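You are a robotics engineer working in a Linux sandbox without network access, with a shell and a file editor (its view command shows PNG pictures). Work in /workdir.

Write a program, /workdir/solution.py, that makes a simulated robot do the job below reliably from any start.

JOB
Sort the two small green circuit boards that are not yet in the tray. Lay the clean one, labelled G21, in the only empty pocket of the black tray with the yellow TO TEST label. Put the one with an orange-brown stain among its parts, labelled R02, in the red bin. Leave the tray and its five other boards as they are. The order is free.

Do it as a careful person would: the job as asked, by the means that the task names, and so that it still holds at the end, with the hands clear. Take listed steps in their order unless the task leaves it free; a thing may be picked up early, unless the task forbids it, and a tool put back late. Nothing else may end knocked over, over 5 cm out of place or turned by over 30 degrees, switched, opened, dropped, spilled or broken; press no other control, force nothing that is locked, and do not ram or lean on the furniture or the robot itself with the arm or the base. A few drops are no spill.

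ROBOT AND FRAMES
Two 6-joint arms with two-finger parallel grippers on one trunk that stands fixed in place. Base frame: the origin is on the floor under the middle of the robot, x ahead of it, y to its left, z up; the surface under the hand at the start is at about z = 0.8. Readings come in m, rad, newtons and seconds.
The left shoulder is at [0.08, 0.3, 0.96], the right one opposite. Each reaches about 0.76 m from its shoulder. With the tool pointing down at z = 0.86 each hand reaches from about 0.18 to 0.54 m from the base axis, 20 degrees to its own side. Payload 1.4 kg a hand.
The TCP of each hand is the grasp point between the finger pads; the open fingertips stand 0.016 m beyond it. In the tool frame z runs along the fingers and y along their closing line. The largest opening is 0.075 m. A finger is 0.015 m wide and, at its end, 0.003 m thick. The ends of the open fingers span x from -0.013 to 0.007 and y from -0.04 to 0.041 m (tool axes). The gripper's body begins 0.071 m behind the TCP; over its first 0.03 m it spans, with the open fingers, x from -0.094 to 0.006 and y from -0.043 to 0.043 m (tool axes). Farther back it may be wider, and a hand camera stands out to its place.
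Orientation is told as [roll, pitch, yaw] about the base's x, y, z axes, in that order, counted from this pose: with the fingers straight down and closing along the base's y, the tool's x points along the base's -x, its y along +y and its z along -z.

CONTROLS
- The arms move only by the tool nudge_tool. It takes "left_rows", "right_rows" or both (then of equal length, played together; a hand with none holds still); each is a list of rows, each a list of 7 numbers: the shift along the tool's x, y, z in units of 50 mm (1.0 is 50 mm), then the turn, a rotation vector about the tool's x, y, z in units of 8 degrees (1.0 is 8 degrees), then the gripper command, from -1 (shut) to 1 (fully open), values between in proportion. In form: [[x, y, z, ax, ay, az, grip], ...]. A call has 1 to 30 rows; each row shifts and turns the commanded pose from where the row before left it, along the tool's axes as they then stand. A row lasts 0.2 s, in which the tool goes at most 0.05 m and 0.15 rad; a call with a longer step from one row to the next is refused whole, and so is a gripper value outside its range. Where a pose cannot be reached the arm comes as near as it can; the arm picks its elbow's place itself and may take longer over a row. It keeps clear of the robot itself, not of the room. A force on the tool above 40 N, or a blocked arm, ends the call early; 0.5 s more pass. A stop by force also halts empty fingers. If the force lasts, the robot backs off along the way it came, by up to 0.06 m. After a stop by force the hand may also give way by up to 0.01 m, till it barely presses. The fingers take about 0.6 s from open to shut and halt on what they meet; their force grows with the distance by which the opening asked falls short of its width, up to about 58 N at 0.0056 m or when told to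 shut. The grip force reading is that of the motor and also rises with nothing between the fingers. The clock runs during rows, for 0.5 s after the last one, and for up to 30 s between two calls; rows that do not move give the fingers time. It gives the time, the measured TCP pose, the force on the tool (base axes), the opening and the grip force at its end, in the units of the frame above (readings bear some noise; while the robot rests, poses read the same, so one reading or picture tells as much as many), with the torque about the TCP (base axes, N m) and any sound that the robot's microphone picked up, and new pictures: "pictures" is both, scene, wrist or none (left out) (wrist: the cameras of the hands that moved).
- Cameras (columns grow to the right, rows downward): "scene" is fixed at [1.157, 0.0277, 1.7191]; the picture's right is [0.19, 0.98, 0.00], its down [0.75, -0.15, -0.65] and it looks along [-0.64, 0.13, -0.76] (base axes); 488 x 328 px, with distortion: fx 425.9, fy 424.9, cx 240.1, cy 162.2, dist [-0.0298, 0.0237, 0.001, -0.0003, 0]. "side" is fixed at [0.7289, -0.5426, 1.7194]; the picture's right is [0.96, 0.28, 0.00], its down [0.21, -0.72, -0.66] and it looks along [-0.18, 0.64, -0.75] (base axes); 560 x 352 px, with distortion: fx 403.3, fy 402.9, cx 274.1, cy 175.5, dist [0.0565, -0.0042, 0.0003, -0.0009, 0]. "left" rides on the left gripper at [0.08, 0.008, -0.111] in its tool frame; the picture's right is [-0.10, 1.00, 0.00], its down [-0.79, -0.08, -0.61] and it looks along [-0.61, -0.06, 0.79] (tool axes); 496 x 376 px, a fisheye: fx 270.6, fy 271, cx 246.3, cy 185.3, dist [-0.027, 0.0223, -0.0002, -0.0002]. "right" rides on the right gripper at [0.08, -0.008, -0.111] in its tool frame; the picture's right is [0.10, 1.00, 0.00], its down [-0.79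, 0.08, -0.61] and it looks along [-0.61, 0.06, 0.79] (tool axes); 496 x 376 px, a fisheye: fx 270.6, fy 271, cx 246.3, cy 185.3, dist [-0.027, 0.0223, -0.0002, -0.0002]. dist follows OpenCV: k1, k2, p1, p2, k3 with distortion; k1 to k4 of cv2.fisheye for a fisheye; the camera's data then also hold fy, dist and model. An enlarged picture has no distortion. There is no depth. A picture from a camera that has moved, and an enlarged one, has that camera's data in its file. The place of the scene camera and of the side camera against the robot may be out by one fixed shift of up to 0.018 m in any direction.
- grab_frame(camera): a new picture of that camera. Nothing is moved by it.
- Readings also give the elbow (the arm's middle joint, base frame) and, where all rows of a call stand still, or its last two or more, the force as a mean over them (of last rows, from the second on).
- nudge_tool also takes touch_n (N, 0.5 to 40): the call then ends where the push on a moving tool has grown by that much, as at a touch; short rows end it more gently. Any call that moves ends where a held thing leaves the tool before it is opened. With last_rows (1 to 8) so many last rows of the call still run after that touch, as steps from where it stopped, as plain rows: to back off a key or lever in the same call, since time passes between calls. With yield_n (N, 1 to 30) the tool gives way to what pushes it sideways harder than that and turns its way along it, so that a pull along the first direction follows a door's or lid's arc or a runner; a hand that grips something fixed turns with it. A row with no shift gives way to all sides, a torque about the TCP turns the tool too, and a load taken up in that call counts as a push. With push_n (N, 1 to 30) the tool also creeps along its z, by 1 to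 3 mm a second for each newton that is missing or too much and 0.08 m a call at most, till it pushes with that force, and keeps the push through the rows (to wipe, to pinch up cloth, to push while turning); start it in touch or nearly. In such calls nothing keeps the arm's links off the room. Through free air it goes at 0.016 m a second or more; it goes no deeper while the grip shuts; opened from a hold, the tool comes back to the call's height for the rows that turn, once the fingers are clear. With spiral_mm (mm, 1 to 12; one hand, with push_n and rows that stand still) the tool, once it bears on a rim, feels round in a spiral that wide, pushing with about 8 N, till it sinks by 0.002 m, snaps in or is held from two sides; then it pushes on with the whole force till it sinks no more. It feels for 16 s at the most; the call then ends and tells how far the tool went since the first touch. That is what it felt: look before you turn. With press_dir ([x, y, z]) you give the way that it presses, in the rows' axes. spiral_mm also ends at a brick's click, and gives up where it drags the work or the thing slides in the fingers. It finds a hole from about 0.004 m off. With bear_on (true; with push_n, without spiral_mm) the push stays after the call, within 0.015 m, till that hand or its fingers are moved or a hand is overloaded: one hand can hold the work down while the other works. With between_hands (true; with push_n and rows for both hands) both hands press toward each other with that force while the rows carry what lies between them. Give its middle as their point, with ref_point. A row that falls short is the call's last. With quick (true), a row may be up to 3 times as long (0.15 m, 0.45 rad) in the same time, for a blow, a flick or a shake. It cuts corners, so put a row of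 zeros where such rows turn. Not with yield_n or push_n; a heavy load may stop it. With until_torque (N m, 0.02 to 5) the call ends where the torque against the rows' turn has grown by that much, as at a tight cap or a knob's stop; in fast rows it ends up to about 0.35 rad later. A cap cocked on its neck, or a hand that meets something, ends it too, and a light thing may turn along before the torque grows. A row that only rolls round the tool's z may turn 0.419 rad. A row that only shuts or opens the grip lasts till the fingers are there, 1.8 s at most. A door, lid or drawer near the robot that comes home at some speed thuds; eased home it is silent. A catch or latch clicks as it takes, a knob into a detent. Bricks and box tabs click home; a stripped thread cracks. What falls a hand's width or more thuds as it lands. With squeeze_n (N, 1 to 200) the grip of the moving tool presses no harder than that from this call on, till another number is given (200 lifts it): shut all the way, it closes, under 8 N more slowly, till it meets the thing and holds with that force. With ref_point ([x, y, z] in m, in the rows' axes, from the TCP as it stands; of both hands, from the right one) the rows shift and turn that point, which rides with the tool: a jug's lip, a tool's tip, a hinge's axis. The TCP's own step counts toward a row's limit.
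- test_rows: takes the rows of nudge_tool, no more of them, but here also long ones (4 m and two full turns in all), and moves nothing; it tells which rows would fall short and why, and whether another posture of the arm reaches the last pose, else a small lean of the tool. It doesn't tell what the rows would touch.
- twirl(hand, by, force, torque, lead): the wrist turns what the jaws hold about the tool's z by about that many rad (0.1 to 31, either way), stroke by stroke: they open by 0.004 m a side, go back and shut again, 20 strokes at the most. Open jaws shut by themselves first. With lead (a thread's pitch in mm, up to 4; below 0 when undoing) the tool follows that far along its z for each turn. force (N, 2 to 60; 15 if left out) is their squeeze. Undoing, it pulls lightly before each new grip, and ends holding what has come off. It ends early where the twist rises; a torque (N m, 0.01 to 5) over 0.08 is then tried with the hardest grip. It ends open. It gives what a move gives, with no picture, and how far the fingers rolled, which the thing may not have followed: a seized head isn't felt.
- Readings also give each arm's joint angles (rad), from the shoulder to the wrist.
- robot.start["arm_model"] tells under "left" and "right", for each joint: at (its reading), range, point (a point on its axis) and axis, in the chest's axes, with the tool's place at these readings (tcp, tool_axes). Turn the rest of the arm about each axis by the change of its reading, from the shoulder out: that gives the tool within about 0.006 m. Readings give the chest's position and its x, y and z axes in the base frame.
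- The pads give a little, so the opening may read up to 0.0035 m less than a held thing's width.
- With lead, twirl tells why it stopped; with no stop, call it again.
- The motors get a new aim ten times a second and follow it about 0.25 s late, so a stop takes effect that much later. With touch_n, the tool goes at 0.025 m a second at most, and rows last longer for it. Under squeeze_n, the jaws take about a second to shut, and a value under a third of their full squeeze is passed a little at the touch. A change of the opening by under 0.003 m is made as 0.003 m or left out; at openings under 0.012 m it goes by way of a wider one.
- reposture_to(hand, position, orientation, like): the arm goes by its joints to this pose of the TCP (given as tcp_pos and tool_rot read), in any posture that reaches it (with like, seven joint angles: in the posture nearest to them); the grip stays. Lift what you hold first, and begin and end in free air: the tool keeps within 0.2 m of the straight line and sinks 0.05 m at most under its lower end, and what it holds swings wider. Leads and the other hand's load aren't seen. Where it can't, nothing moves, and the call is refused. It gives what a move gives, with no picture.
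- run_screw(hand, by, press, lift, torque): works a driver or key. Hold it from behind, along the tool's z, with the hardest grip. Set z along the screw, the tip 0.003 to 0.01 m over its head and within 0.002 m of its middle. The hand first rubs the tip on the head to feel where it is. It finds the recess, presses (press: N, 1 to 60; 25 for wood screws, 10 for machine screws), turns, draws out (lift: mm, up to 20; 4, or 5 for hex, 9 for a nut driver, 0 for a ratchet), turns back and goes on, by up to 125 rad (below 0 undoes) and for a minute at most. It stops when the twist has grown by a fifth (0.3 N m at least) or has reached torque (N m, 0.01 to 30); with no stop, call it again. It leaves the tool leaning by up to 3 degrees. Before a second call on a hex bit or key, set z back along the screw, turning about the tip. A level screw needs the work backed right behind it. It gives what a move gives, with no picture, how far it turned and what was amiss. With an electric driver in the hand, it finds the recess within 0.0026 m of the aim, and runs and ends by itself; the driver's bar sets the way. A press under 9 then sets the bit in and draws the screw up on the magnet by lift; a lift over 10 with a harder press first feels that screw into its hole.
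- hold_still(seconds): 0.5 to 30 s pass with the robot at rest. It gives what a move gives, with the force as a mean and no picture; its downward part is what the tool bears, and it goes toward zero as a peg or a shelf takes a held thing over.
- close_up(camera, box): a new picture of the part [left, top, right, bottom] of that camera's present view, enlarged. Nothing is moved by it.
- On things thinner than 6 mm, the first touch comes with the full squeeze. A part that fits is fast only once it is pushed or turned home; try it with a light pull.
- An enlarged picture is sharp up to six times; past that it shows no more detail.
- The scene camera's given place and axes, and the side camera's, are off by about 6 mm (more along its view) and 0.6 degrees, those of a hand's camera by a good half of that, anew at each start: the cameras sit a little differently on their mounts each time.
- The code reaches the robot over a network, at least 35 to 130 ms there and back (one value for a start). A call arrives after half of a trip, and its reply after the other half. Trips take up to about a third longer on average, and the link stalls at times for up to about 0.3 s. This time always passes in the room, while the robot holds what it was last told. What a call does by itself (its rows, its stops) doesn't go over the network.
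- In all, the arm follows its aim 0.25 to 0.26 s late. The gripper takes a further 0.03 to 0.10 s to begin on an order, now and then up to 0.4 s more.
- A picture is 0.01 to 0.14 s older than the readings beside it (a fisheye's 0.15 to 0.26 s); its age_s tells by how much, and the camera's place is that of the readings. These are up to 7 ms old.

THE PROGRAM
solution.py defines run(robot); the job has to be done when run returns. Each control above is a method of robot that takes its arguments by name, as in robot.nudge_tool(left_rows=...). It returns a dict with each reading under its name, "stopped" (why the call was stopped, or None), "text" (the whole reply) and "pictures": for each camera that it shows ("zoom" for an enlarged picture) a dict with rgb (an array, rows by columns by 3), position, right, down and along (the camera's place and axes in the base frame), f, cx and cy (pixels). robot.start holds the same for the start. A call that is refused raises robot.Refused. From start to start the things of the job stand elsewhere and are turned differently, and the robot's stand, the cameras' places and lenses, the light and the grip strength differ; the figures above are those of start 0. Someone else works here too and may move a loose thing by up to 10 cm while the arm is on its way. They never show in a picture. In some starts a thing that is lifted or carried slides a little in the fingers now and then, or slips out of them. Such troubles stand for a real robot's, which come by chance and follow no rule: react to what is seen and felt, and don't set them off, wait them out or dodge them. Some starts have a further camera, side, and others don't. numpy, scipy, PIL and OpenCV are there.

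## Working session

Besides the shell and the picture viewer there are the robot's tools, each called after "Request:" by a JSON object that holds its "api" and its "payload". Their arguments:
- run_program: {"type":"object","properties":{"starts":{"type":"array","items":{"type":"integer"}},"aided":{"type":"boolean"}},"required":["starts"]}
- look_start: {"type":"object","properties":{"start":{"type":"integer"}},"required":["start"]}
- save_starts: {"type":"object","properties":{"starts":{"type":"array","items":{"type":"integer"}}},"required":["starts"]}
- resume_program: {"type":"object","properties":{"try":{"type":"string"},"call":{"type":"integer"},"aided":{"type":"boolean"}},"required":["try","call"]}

Start 0 reads:
clock: 0.0
left_tcp_pos: [0.3966, 0.3013, 0.8858]
left_tool_rot: [-0.007, 0.002, 0.0]
left_contact_force: [-1.1, -0.3, 0.1]
left_moment: [0.02, -0.03, -0.02]
left_finger_gap: 0.0749
left_grasp_force: 0.0
left_joint angles: [-0.005, 0.466, 0.0, 1.627, 1.051, 1.564, -0.005]
left_elbow: [0.198, 0.3011, 1.1959]
right_tcp_pos: [0.3963, -0.3008, 0.8845]
right_tool_rot: [0.005, 0.004, -0.002]
right_contact_force: [-0.2, 0.1, -0.1]
right_moment: [0.01, -0.02, 0.03]
right_finger_gap: 0.0749
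right_grasp_force: 0.0
right_joint angles: [-0.005, 0.468, 0.0, 1.63, 1.047, 1.566, -0.003]
right_elbow: [0.199, -0.3008, 1.196]
chest position: [-0.0, 0.0002, 0.9601]
chest axes: [[1.0, 0.0, 0.0], [0.0, 1.0, 0.0], [0.0, 0.0, 1.0]]
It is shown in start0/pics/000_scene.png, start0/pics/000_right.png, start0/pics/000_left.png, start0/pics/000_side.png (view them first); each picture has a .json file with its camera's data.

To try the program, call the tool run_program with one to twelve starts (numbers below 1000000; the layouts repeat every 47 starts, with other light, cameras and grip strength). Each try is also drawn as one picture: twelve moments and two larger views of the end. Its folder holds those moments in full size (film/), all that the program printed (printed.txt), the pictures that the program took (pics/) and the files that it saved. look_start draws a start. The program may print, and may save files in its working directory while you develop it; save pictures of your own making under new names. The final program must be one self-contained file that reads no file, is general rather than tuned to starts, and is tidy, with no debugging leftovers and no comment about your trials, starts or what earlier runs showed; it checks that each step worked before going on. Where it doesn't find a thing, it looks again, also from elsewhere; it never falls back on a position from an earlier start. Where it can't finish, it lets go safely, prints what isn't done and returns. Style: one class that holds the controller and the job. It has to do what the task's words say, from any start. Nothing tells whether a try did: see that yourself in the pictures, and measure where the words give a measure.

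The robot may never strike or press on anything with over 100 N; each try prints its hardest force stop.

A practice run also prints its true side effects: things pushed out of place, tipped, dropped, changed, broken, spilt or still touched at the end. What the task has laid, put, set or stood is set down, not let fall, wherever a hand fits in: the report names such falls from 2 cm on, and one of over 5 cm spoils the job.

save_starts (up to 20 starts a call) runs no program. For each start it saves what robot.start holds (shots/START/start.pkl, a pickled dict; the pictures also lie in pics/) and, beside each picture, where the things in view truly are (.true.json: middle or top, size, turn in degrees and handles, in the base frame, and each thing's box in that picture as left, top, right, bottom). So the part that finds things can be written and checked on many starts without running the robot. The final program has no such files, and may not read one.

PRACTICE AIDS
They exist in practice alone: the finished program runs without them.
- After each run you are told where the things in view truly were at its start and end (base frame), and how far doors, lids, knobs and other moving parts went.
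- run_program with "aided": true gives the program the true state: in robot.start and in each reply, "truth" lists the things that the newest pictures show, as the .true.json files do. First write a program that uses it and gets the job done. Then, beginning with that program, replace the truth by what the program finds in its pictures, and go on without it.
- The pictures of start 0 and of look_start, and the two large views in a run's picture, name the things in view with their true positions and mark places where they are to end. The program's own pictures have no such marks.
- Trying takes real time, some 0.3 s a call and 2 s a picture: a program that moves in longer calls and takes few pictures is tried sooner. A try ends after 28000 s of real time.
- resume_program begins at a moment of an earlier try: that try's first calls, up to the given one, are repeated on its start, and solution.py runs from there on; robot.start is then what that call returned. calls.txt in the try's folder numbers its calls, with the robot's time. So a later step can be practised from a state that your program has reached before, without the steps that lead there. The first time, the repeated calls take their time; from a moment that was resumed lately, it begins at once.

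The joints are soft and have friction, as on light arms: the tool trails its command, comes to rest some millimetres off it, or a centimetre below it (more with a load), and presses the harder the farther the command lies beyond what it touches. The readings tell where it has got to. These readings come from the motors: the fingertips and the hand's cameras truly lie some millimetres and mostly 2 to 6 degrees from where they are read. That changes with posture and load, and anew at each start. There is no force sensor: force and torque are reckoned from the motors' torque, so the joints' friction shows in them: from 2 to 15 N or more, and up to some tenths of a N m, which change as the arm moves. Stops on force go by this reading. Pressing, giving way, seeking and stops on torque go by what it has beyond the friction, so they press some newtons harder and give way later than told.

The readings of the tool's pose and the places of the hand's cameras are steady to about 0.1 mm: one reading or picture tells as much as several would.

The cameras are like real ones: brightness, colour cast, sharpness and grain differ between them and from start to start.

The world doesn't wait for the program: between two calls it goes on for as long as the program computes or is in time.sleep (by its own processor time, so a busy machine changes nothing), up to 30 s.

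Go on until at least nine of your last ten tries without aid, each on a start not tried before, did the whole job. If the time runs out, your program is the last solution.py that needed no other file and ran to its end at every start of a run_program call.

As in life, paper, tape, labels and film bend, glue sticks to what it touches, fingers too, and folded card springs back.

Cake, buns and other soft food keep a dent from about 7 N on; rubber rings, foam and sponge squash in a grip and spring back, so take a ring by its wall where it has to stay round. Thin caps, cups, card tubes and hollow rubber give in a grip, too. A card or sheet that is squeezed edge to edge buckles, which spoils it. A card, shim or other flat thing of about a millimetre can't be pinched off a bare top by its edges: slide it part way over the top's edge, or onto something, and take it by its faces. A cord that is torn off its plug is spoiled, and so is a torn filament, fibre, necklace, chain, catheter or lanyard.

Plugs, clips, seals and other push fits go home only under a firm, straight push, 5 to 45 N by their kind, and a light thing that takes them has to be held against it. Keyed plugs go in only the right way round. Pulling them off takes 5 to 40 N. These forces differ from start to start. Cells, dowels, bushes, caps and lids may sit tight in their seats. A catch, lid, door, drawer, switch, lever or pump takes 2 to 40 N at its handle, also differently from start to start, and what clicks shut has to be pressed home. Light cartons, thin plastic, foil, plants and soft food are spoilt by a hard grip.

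```bash
cd /workdir; ls -laR . | head -50; cat start0/pics/*.json; nproc; free -g; python3 -c "import cv2, numpy, scipy; print(cv2.__version__, numpy.__version__, scipy.__version__)"
```

```text
.:
total 16
drwxr-xr-x  4 agent agent 4096 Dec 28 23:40 .
drwxr-xr-x 22 root  root  4096 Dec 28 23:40 ..
drwxr-xr-x  2 agent agent 4096 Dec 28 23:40 pics
drwxr-xr-x  3 agent agent 4096 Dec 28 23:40 start0

./pics:
total 8
drwxr-xr-x 2 agent agent 4096 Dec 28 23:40 .
drwxr-xr-x 4 agent agent 4096 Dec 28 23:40 ..

./start0:
total 12
drwxr-xr-x 3 agent agent 4096 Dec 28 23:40 .
drwxr-xr-x 4 agent agent 4096 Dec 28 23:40 ..
drwxr-xr-x 2 agent agent 4096 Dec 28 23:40 pics

./start0/pics:
total 1052
drwxr-xr-x 2 agent agent   4096 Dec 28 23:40 .
drwxr-xr-x 3 agent agent   4096 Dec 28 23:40 ..
-rw-r--r-- 1 agent agent    277 Jan  1  1970 000_left.json
-rw-r--r-- 1 agent agent 292026 Jan  1  1970 000_left.png
-rw-r--r-- 1 agent agent    275 Jan  1  1970 000_right.json
-rw-r--r-- 1 agent agent 233922 Jan  1  1970 000_right.png
-rw-r--r-- 1 agent agent    272 Jan  1  1970 000_scene.json
-rw-r--r-- 1 agent agent 233120 Jan  1  1970 000_scene.png
-rw-r--r-- 1 agent agent    276 Jan  1  1970 000_side.json
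-rw-r--r-- 1 agent agent 285491 Jan  1  1970 000_side.png
{"position": [0.3167, 0.3099, 0.9956], "right": [0.0981, 0.9951, -0.0069], "down": [0.7873, -0.0733, 0.6122], "along": [0.6087, -0.0655, -0.7906], "f": 270.6, "cx": 246.3, "cy": 185.3, "fy": 271.0, "dist": [-0.027, 0.0223, -0.0002, -0.0002], "model": "fisheye", "age_s": 0.231}{"position": [0.3155, -0.3091, 0.9952], "right": [-0.0942, 0.9955, 0.0058], "down": [0.7888, 0.0711, 0.6106], "along": [0.6074, 0.0621, -0.792], "f": 270.6, "cx": 246.3, "cy": 185.3, "fy": 271.0, "dist": [-0.027, 0.0223, -0.0002, -0.0002], "model": "fisheye", "age_s": 0.254}{"position": [1.157, 0.0277, 1.7191], "right": [0.1941, 0.981, 0.0], "down": [0.7472, -0.1479, -0.648], "along": [-0.6357, 0.1258, -0.7616], "f": 425.9, "cx": 240.1, "cy": 162.2, "fy": 424.9, "dist": [-0.0298, 0.0237, 0.001, -0.0003, 0], "model": "radial", "age_s": 0.048}{"position": [0.7289, -0.5426, 1.7194], "right": [0.9605, 0.2784, 0.0], "down": [0.2081, -0.7177, -0.6645], "along": [-0.185, 0.6382, -0.7473], "f": 403.3, "cx": 274.1, "cy": 175.5, "fy": 402.9, "dist": [0.0565, -0.0042, 0.0003, -0.0009, 0], "model": "radial", "age_s": 0.036}2
               total        used        free      shared  buff/cache   available
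Mem:               3           0           3           0           0           3
Swap:              0           0           0
4.12.0 2.3.5 1.16.1
```

View /workdir/start0/pics/000_scene.png

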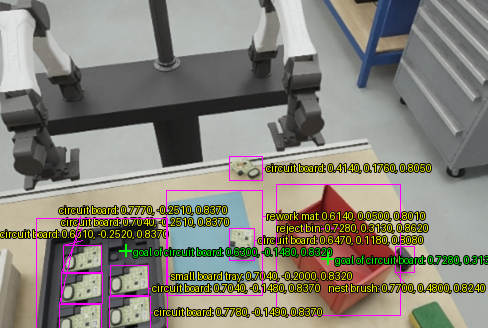

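View /workdir/start0/pics/000_side.png

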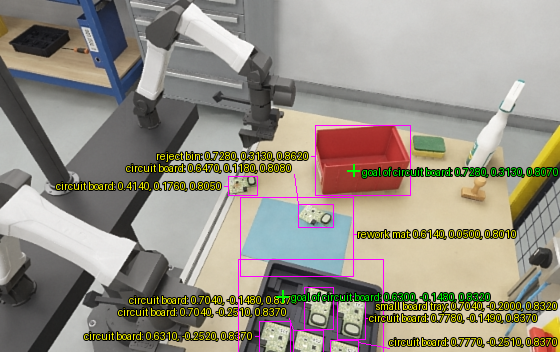

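View /workdir/start0/pics/000_left.png

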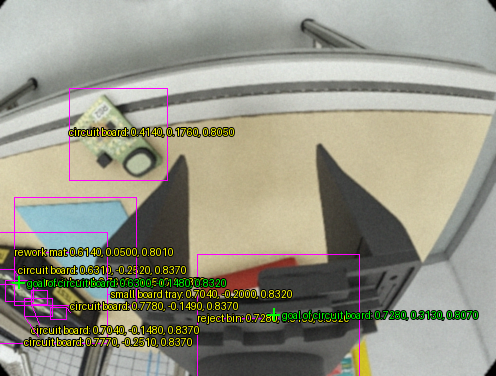

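View /workdir/start0/pics/000_right.png

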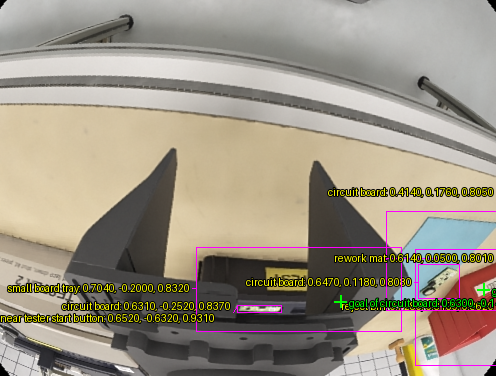

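Request:
{"api": "save_starts", "payload": {"starts": [0,1,2,3,4,5,6,7,8,9,10,11,12,13,14,15,16,17,18,19]}}

```text
shots/0: start.pkl, pics/000_scene.true.json, pics/000_right.true.json, pics/000_left.true.json, pics/000_side.true.json
shots/1: start.pkl, pics/000_scene.true.json, pics/000_right.true.json, pics/000_left.true.json, pics/000_side.true.json
shots/2: start.pkl, pics/000_scene.true.json, pics/000_right.true.json, pics/000_left.true.json, pics/000_side.true.json
shots/3: start.pkl, pics/000_scene.true.json, pics/000_right.true.json, pics/000_left.true.json, pics/000_side.true.json
shots/4: start.pkl, pics/000_scene.true.json, pics/000_right.true.json, pics/000_left.true.json, pics/000_side.true.json
shots/5: start.pkl, pics/000_scene.true.json, pics/000_right.true.json, pics/000_left.true.json, pics/000_side.true.json
shots/6: start.pkl, pics/000_scene.true.json, pics/000_right.true.json, pics/000_left.true.json, pics/000_side.true.json
shots/7: start.pkl, pics/000_scene.true.json, pics/000_right.true.json, pics/000_left.true.json, pics/000_side.true.json
shots/8: start.pkl, pics/000_scene.true.json, pics/000_right.true.json, pics/000_left.true.json, pics/000_side.true.json
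shots/9: start.pkl, pics/000_scene.true.json, pics/000_right.true.json, pics/000_left.true.json, pics/000_side.true.json
shots/10: start.pkl, pics/000_scene.true.json, pics/000_right.true.json, pics/000_left.true.json, pics/000_side.true.json
shots/11: start.pkl, pics/000_scene.true.json, pics/000_right.true.json, pics/000_left.true.json, pics/000_side.true.json
shots/12: start.pkl, pics/000_scene.true.json, pics/000_right.true.json, pics/000_left.true.json, pics/000_side.true.json
shots/13: start.pkl, pics/000_scene.true.json, pics/000_right.true.json, pics/000_left.true.json, pics/000_side.true.json
shots/14: start.pkl, pics/000_scene.true.json, pics/000_right.true.json, pics/000_left.true.json, pics/000_side.true.json
shots/15: start.pkl, pics/000_scene.true.json, pics/000_right.true.json, pics/000_left.true.json, pics/000_side.true.json
shots/16: start.pkl, pics/000_scene.true.json, pics/000_right.true.json, pics/000_left.true.json, pics/000_side.true.json
shots/17: start.pkl, pics/000_scene.true.json, pics/000_right.true.json, pics/000_left.true.json, pics/000_side.true.json
shots/18: start.pkl, pics/000_scene.true.json, pics/000_right.true.json, pics/000_left.true.json, pics/000_side.true.json
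shots/19: start.pkl, pics/000_scene.true.json, pics/000_right.true.json, pics/000_left.true.json, pics/000_side.true.json
```

```bash
cd /workdir; ls -R shots/0 shots/5; for f in shots/0/pics/*.true.json; do echo $f; cat $f; echo; done; python3 -c "
import pickle
d=pickle.load(open('shots/0/start.pkl','rb'))
for k,v in d.items():
    if k=='pictures':
        for c,p in v.items(): print(c,{a:(b if a!='rgb' else b.shape) for a,b in p.items()})
    else: print(k,repr(v))
"
```

```text
shots/0:
pics
start.pkl

shots/0/pics:
000_left.json
000_left.png
000_left.true.json
000_right.json
000_right.png
000_right.true.json
000_scene.json
000_scene.png
000_scene.true.json
000_side.json
000_side.png
000_side.true.json

shots/5:
pics
start.pkl

shots/5/pics:
000_left.json
000_left.png
000_left.true.json
000_right.json
000_right.png
000_right.true.json
000_scene.json
000_scene.png
000_scene.true.json
000_side.json
000_side.png
000_side.true.json
shots/0/pics/000_left.true.json
{"time_s": 0.0, "things": [{"name": "circuit board", "centre": [0.647, 0.118, 0.808], "size": [0.056, 0.084, 0.01], "yaw": -108.0, "tilt": 0, "foot_top_z": [0.803, 0.813]}, {"name": "feed tray free pocket", "top": [0.63, -0.148, 0.832], "size": [0.061, 0.089], "yaw": 180.0}, {"name": "circuit board", "centre": [0.414, 0.176, 0.805], "size": [0.056, 0.084, 0.01], "yaw": -63.0, "tilt": 0, "foot_top_z": [0.8, 0.81], "box": [69, 88, 167, 180]}, {"name": "reject bin", "centre": [0.728, 0.313, 0.862], "size": [0.15, 0.235, 0.125], "yaw": -69.0, "tilt": 0, "foot_top_z": [0.8, 0.925], "handles": [[0.621, 0.271, 0.865]], "box": [197, 254, 359, 380]}, {"name": "circuit board", "centre": [0.631, -0.252, 0.837], "size": [0.056, 0.084, 0.01], "yaw": 180.0, "tilt": 0, "foot_top_z": [0.832, 0.842], "box": [-13, 269, 14, 284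]}, {"name": "circuit board", "centre": [0.704, -0.251, 0.837], "size": [0.056, 0.084, 0.01], "yaw": -180.0, "tilt": 0, "foot_top_z": [0.832, 0.842], "box": [5, 280, 33, 301]}, {"name": "small board tray", "centre": [0.704, -0.2, 0.832], "size": [0.267, 0.258, 0.065], "yaw": 180.0, "tilt": 0, "foot_top_z": [0.8, 0.865], "box": [-45, 232, 107, 343]}, {"name": "rework mat", "centre": [0.614, 0.05, 0.801], "size": [0.26, 0.2, 0.003], "yaw": 180.0, "tilt": 0, "foot_top_z": [0.8, 0.803], "box": [14, 197, 136, 305]}, {"name": "circuit board", "centre": [0.704, -0.148, 0.837], "size": [0.056, 0.084, 0.01], "yaw": 180.0, "tilt": 0, "foot_top_z": [0.832, 0.842], "box": [31, 290, 47, 304]}, {"name": "circuit board", "centre": [0.777, -0.251, 0.837], "size": [0.056, 0.084, 0.01], "yaw": -180.0, "tilt": 0, "foot_top_z": [0.832, 0.842], "box": [24, 298, 52, 316]}, {"name": "circuit board", "centre": [0.778, -0.149, 0.837], "size": [0.056, 0.084, 0.01], "yaw": 180.0, "tilt": 0, "foot_top_z": [0.832, 0.842], "box": [50, 307, 66, 319]}, {"name": "nest brush", "centre": [0.77, 0.48, 0.824], "size": [0.044, 0.022, 0.048], "yaw": -168.0, "tilt": 0, "foot_top_z": [0.8, 0.848]}, {"name": "near tester start button", "centre": [0.652, -0.632, 0.931], "handles": [[0.652, -0.632, 0.936]], "moves": "slides", "axis": [0.0, 0.0, -1.0], "now": -0.0, "shut_open": [0.0, 0.004]}]}
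shots/0/pics/000_right.true.json
{"time_s": 0.0, "things": [{"name": "circuit board", "centre": [0.647, 0.118, 0.808], "size": [0.056, 0.084, 0.01], "yaw": -108.0, "tilt": 0, "foot_top_z": [0.803, 0.813], "box": [418, 264, 459, 298]}, {"name": "feed tray free pocket", "top": [0.63, -0.148, 0.832], "size": [0.061, 0.089], "yaw": 180.0}, {"name": "circuit board", "centre": [0.414, 0.176, 0.805], "size": [0.056, 0.084, 0.01], "yaw": -63.0, "tilt": 0, "foot_top_z": [0.8, 0.81], "box": [517, 169, 547, 213]}, {"name": "reject bin", "centre": [0.728, 0.313, 0.862], "size": [0.15, 0.235, 0.125], "yaw": -69.0, "tilt": 0, "foot_top_z": [0.8, 0.925], "handles": [[0.621, 0.271, 0.865]], "box": [415, 249, 538, 365]}, {"name": "circuit board", "centre": [0.631, -0.252, 0.837], "size": [0.056, 0.084, 0.01], "yaw": 180.0, "tilt": 0, "foot_top_z": [0.832, 0.842], "box": [237, 305, 281, 312]}, {"name": "circuit board", "centre": [0.704, -0.251, 0.837], "size": [0.056, 0.084, 0.01], "yaw": -180.0, "tilt": 0, "foot_top_z": [0.832, 0.842]}, {"name": "small board tray", "centre": [0.704, -0.2, 0.832], "size": [0.267, 0.258, 0.065], "yaw": 180.0, "tilt": 0, "foot_top_z": [0.8, 0.865], "box": [196, 247, 401, 331]}, {"name": "rework mat", "centre": [0.614, 0.05, 0.801], "size": [0.26, 0.2, 0.003], "yaw": 180.0, "tilt": 0, "foot_top_z": [0.8, 0.803], "box": [386, 211, 500, 310]}, {"name": "circuit board", "centre": [0.704, -0.148, 0.837], "size": [0.056, 0.084, 0.01], "yaw": 180.0, "tilt": 0, "foot_top_z": [0.832, 0.842]}, {"name": "circuit board", "centre": [0.777, -0.251, 0.837], "size": [0.056, 0.084, 0.01], "yaw": -180.0, "tilt": 0, "foot_top_z": [0.832, 0.842]}, {"name": "circuit board", "centre": [0.778, -0.149, 0.837], "size": [0.056, 0.084, 0.01], "yaw": 180.0, "tilt": 0, "foot_top_z": [0.832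, 0.842]}, {"name": "nest brush", "centre": [0.77, 0.48, 0.824], "size": [0.044, 0.022, 0.048], "yaw": -168.0, "tilt": 0, "foot_top_z": [0.8, 0.848]}, {"name": "near tester start button", "centre": [0.652, -0.632, 0.931], "handles": [[0.652, -0.632, 0.936]], "moves": "slides", "axis": [0.0, 0.0, -1.0], "now": -0.0, "shut_open": [0.0, 0.004], "box": [-25, 309, -8, 324]}]}
shots/0/pics/000_scene.true.json
{"time_s": 0.0, "things": [{"name": "circuit board", "centre": [0.647, 0.118, 0.808], "size": [0.056, 0.084, 0.01], "yaw": -108.0, "tilt": 0, "foot_top_z": [0.803, 0.813], "box": [229, 228, 254, 260]}, {"name": "feed tray free pocket", "top": [0.63, -0.148, 0.832], "size": [0.061, 0.089], "yaw": 180.0}, {"name": "circuit board", "centre": [0.414, 0.176, 0.805], "size": [0.056, 0.084, 0.01], "yaw": -63.0, "tilt": 0, "foot_top_z": [0.8, 0.81], "box": [229, 156, 262, 180]}, {"name": "reject bin", "centre": [0.728, 0.313, 0.862], "size": [0.15, 0.235, 0.125], "yaw": -69.0, "tilt": 0, "foot_top_z": [0.8, 0.925], "handles": [[0.621, 0.271, 0.865]], "box": [276, 184, 400, 315]}, {"name": "circuit board", "centre": [0.631, -0.252, 0.837], "size": [0.056, 0.084, 0.01], "yaw": 180.0, "tilt": 0, "foot_top_z": [0.832, 0.842], "box": [63, 245, 101, 273]}, {"name": "circuit board", "centre": [0.704, -0.251, 0.837], "size": [0.056, 0.084, 0.01], "yaw": -180.0, "tilt": 0, "foot_top_z": [0.832, 0.842], "box": [61, 272, 102, 303]}, {"name": "small board tray", "centre": [0.704, -0.2, 0.832], "size": [0.267, 0.258, 0.065], "yaw": 180.0, "tilt": 0, "foot_top_z": [0.8, 0.865], "box": [36, 218, 167, 330]}, {"name": "rework mat", "centre": [0.614, 0.05, 0.801], "size": [0.26, 0.2, 0.003], "yaw": 180.0, "tilt": 0, "foot_top_z": [0.8, 0.803], "box": [166, 190, 262, 295]}, {"name": "circuit board",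 "centre": [0.704, -0.148, 0.837], "size": [0.056, 0.084, 0.01], "yaw": 180.0, "tilt": 0, "foot_top_z": [0.832, 0.842], "box": [110, 265, 148, 295]}, {"name": "circuit board", "centre": [0.777, -0.251, 0.837], "size": [0.056, 0.084, 0.01], "yaw": -180.0, "tilt": 0, "foot_top_z": [0.832, 0.842], "box": [59, 304, 101, 330]}, {"name": "circuit board", "centre": [0.778, -0.149, 0.837], "size": [0.056, 0.084, 0.01], "yaw": 180.0, "tilt": 0, "foot_top_z": [0.832, 0.842], "box": [109, 296, 150, 328]}, {"name": "nest brush", "centre": [0.77, 0.48, 0.824], "size": [0.044, 0.022, 0.048], "yaw": -168.0, "tilt": 0, "foot_top_z": [0.8, 0.848], "box": [395, 246, 414, 272]}, {"name": "near tester start button", "centre": [0.652, -0.632, 0.931], "handles": [[0.652, -0.632, 0.936]], "moves": "slides", "axis": [0.0, 0.0, -1.0], "now": -0.0, "shut_open": [0.0, 0.004]}]}
shots/0/pics/000_side.true.json
{"time_s": 0.0, "things": [{"name": "circuit board", "centre": [0.647, 0.118, 0.808], "size": [0.056, 0.084, 0.01], "yaw": -108.0, "tilt": 0, "foot_top_z": [0.803, 0.813], "box": [298, 204, 333, 227]}, {"name": "feed tray free pocket", "top": [0.63, -0.148, 0.832], "size": [0.061, 0.089], "yaw": 180.0}, {"name": "circuit board", "centre": [0.414, 0.176, 0.805], "size": [0.056, 0.084, 0.01], "yaw": -63.0, "tilt": 0, "foot_top_z": [0.8, 0.81], "box": [228, 176, 257, 195]}, {"name": "reject bin", "centre": [0.728, 0.313, 0.862], "size": [0.15, 0.235, 0.125], "yaw": -69.0, "tilt": 0, "foot_top_z": [0.8, 0.925], "handles": [[0.621, 0.271, 0.865]], "box": [315, 125, 410, 195]}, {"name": "circuit board", "centre": [0.631, -0.252, 0.837], "size": [0.056, 0.084, 0.01], "yaw": 180.0, "tilt": 0, "foot_top_z": [0.832, 0.842], "box": [259, 321, 290, 353]}, {"name": "circuit board", "centre": [0.704, -0.251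, 0.837], "size": [0.056, 0.084, 0.01], "yaw": -180.0, "tilt": 0, "foot_top_z": [0.832, 0.842], "box": [293, 330, 323, 353]}, {"name": "small board tray", "centre": [0.704, -0.2, 0.832], "size": [0.267, 0.258, 0.065], "yaw": 180.0, "tilt": 0, "foot_top_z": [0.8, 0.865], "box": [238, 259, 383, 353]}, {"name": "rework mat", "centre": [0.614, 0.05, 0.801], "size": [0.26, 0.2, 0.003], "yaw": 180.0, "tilt": 0, "foot_top_z": [0.8, 0.803], "box": [240, 197, 353, 276]}, {"name": "circuit board", "centre": [0.704, -0.148, 0.837], "size": [0.056, 0.084, 0.01], "yaw": 180.0, "tilt": 0, "foot_top_z": [0.832, 0.842], "box": [304, 287, 333, 329]}, {"name": "circuit board", "centre": [0.777, -0.251, 0.837], "size": [0.056, 0.084, 0.01], "yaw": -180.0, "tilt": 0, "foot_top_z": [0.832, 0.842], "box": [330, 340, 358, 353]}, {"name": "circuit board", "centre": [0.778, -0.149, 0.837], "size": [0.056, 0.084, 0.01], "yaw": 180.0, "tilt": 0, "foot_top_z": [0.832, 0.842], "box": [337, 296, 365, 339]}, {"name": "nest brush", "centre": [0.77, 0.48, 0.824], "size": [0.044, 0.022, 0.048], "yaw": -168.0, "tilt": 0, "foot_top_z": [0.8, 0.848]}, {"name": "near tester start button", "centre": [0.652, -0.632, 0.931], "handles": [[0.652, -0.632, 0.936]], "moves": "slides", "axis": [0.0, 0.0, -1.0], "now": -0.0, "shut_open": [0.0, 0.004]}]}
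stopped None
text 'clock: 0.0\nleft_tcp_pos: [0.3966, 0.3013, 0.8858]\nleft_tool_rot: [-0.007, 0.002, 0.0]\nleft_contact_force: [-1.1, -0.3, 0.1]\nleft_moment: [0.02, -0.03, -0.02]\nleft_finger_gap: 0.0749\nleft_grasp_force: 0.0\nleft_joint angles: [-0.005, 0.466, 0.0, 1.627, 1.051, 1.564, -0.005]\nleft_elbow: [0.198, 0.3011, 1.1959]\nright_tcp_pos: [0.3963, -0.3008, 0.8845]\nright_tool_rot: [0.005, 0.004, -0.002]\nright_contact_force: [-0.2, 0.1, -0.1]\nright_moment: [0.01, -0.02, 0.03]\nright_finger_gap: 0.0749\nright_grasp_force: 0.0\nright_joint angles: [-0.005, 0.468, 0.0, 1.63, 1.047, 1.566, -0.003]\nright_elbow: [0.199, -0.3008, 1.196]\nchest position: [-0.0, 0.0002, 0.9601]\nchest axes: [[1.0, 0.0, 0.0], [0.0, 1.0, 0.0], [0.0, 0.0, 1.0]]'
clock 0.0
left_tcp_pos [0.3966, 0.3013, 0.8858]
left_tool_rot [-0.007, 0.002, 0.0]
left_contact_force [-1.1, -0.3, 0.1]
left_moment [0.02, -0.03, -0.02]
left_finger_gap 0.0749
left_grasp_force 0.0
left_joint angles [-0.005, 0.466, 0.0, 1.627, 1.051, 1.564, -0.005]
left_elbow [0.198, 0.3011, 1.1959]
right_tcp_pos [0.3963, -0.3008, 0.8845]
right_tool_rot [0.005, 0.004, -0.002]
right_contact_force [-0.2, 0.1, -0.1]
right_moment [0.01, -0.02, 0.03]
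right_finger_gap 0.0749
right_grasp_force 0.0
right_joint angles [-0.005, 0.468, 0.0, 1.63, 1.047, 1.566, -0.003]
right_elbow [0.199, -0.3008, 1.196]
chest position [-0.0, 0.0002, 0.9601]
chest axes [[1.0, 0.0, 0.0], [0.0, 1.0, 0.0], [0.0, 0.0, 1.0]]
scene {'position': array([1.157 , 0.0277, 1.7191]), 'right': array([0.1941, 0.981 , 0.    ]), 'down': array([ 0.7472, -0.1479, -0.648 ]), 'along': array([-0.6357,  0.1258, -0.7616]), 'f': 425.9, 'cx': 240.1, 'cy': 162.2, 'fy': 424.9, 'dist': array([-0.0298,  0.0237,  0.001 , -0.0003,  0.    ]), 'model': 'radial', 'age_s': 0.048, 'rgb': (328, 488, 3)}
right {'position': array([ 0.3155, -0.3091,  0.9952]), 'right': array([-0.0942,  0.9955,  0.0058]), 'down': array([0.7888, 0.0711, 0.6106]), 'along': array([ 0.6074,  0.0621, -0.792 ]), 'f': 270.6, 'cx': 246.3, 'cy': 185.3, 'fy': 271.0, 'dist': array([-0.027 ,  0.0223, -0.0002, -0.0002]), 'model': 'fisheye', 'age_s': 0.254, 'rgb': (376, 496, 3)}
left {'position': array([0.3167, 0.3099, 0.9956]), 'right': array([ 0.0981,  0.9951, -0.0069]), 'down': array([ 0.7873, -0.0733,  0.6122]), 'along': array([ 0.6087, -0.0655, -0.7906]), 'f': 270.6, 'cx': 246.3, 'cy': 185.3, 'fy': 271.0, 'dist': array([-0.027 ,  0.0223, -0.0002, -0.0002]), 'model': 'fisheye', 'age_s': 0.231, 'rgb': (376, 496, 3)}
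side {'position': array([ 0.7289, -0.5426,  1.7194]), 'right': array([0.9605, 0.2784, 0.    ]), 'down': array([ 0.2081, -0.7177, -0.6645]), 'along': array([-0.185 ,  0.6382, -0.7473]), 'f': 403.3, 'cx': 274.1, 'cy': 175.5, 'fy': 402.9, 'dist': array([ 0.0565, -0.0042,  0.0003, -0.0009,  0.    ]), 'model': 'radial', 'age_s': 0.036, 'rgb': (352, 560, 3)}
arm_model {'left': {'at': [-0.00559, 0.46548, 0.0, 1.627, 1.05051, 1.56451, -0.00541], 'range': [[-2.58309, 3.01942], [-1.53589, 2.05949], [0.0, 0.0], [0.03491, 3.05433], [-1.53589, 1.53589], [0.03491, 3.10669], [-2.05949, 2.05949]], 'point': [[0.06, 0.3, -0.0409], [0.08, 0.3001, 0.0], [0.08, 0.3001, 0.0], [0.1985, 0.3007, 0.2359], [0.4408, 0.3021, 0.1659], [0.4802, 0.3023, 0.0918], [0.4407, 0.3019, 0.0566]], 'axis': [[0.0, 0.0, -1.0], [-0.0056, 1.0, 0.0], [0.0, 0.0, 0.0], [-0.0056, 1.0, 0.0], [-0.0056, 1.0, 0.0], [1.0, 0.0056, -0.0013], [0.0012, 0.0062, 1.0]], 'slides': [False, False, False, False, False, False, False], 'tcp': [0.3965, 0.3011, -0.0744], 'tool_axes': [[-1.0, -0.0002, 0.0012], [-0.0002, 1.0, -0.0062], [-0.0012, -0.0062, -1.0]]}, 'right': {'at': [-0.00524, 0.46775, 0.0, 1.62944, 1.0479, 1.56469, -0.00297], 'range': [[-2.58309, 3.01942], [-1.53589, 2.05949], [0.0, 0.0], [0.03491, 3.05433], [-1.53589, 1.53589], [0.03491, 3.10669], [-2.05949, 2.05949]], 'point': [[0.06, -0.3, -0.0409], [0.08, -0.3001, 0.0], [0.08, -0.3001, 0.0], [0.199, -0.3007, 0.2356], [0.441, -0.302, 0.1644], [0.4802, -0.3022, 0.0903], [0.4406, -0.3018, 0.0551]], 'axis': [[0.0, 0.0, 1.0], [0.0052, 1.0, 0.0], [0.0, 0.0, 0.0], [0.0052, 1.0, 0.0], [0.0052, 1.0, 0.0], [-1.0, 0.0052, 0.0035], [-0.0034, 0.0061, -1.0]], 'slides': [False, False, False, False, False, False, False], 'tcp': [0.3962, -0.3009, -0.0757], 'tool_axes': [[-1.0, 0.0023, 0.0034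], [0.0023, 1.0, 0.0061], [-0.0034, 0.0061, -1.0]]}}
```

Request:
{"api": "save_starts", "payload": {"starts": [20,21,22,23,24,25,26,27,28,29,30,31,32,33]}}

```text
shots/20: start.pkl, pics/000_scene.true.json, pics/000_right.true.json, pics/000_left.true.json, pics/000_side.true.json
shots/21: start.pkl, pics/000_scene.true.json, pics/000_right.true.json, pics/000_left.true.json, pics/000_side.true.json
shots/22: start.pkl, pics/000_scene.true.json, pics/000_right.true.json, pics/000_left.true.json, pics/000_side.true.json
shots/23: start.pkl, pics/000_scene.true.json, pics/000_right.true.json, pics/000_left.true.json, pics/000_side.true.json
shots/24: start.pkl, pics/000_scene.true.json, pics/000_right.true.json, pics/000_left.true.json, pics/000_side.true.json
shots/25: start.pkl, pics/000_scene.true.json, pics/000_right.true.json, pics/000_left.true.json, pics/000_side.true.json
shots/26: start.pkl, pics/000_scene.true.json, pics/000_right.true.json, pics/000_left.true.json, pics/000_side.true.json
shots/27: start.pkl, pics/000_scene.true.json, pics/000_right.true.json, pics/000_left.true.json, pics/000_side.true.json
shots/28: start.pkl, pics/000_scene.true.json, pics/000_right.true.json, pics/000_left.true.json, pics/000_side.true.json
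shots/29: start.pkl, pics/000_scene.true.json, pics/000_right.true.json, pics/000_left.true.json, pics/000_side.true.json
shots/30: start.pkl, pics/000_scene.true.json, pics/000_right.true.json, pics/000_left.true.json, pics/000_side.true.json
shots/31: start.pkl, pics/000_scene.true.json, pics/000_right.true.json, pics/000_left.true.json, pics/000_side.true.json
shots/32: start.pkl, pics/000_scene.true.json, pics/000_right.true.json, pics/000_left.true.json, pics/000_side.true.json
shots/33: start.pkl, pics/000_scene.true.json, pics/000_right.true.json, pics/000_left.true.json, pics/000_side.true.json
```

```bash
cd /workdir; mkdir -p dev view; cat > dev/mont.py <<'E'
import pickle,sys,cv2,numpy as np
def load(s): return pickle.load(open(f'/workdir/shots/{s}/start.pkl','rb'))
def montage(ims,cols,size=None):
    h=max(i.shape[0] for i in ims); w=max(i.shape[1] for i in ims)
    rows=(len(ims)+cols-1)//cols
    M=np.zeros((rows*h,cols*w,3),np.uint8)
    for k,i in enumerate(ims):
        M[(k//cols)*h:(k//cols)*h+i.shape[0],(k%cols)*w:(k%cols)*w+i.shape[1]]=i
    return M
def lab(im,t):
    im=im.copy(); cv2.putText(im,str(t),(3,16),0,0.55,(0,0,0),3); cv2.putText(im,str(t),(3,16),0,0.55,(255,255,0),1); return im
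def save(name,im): cv2.imwrite('/workdir/view/'+name,im[:,:,::-1])
E
python3 -c "
import sys; sys.path.insert(0,'dev')
from mont import *
for a in (0,12):
  save(f'scene{a}.png',montage([lab(load(s)['pictures']['scene']['rgb'],s) for s in range(a,min(a+12,20))],3))
d=load(0)
save('s0.png',montage([cv2.resize(d['pictures'][c]['rgb'],None,fx=1.7,fy=1.7,interpolation=cv2.INTER_CUBIC) for c in ('scene','side','left','right')],2))
"
```

```text
(no output)
```

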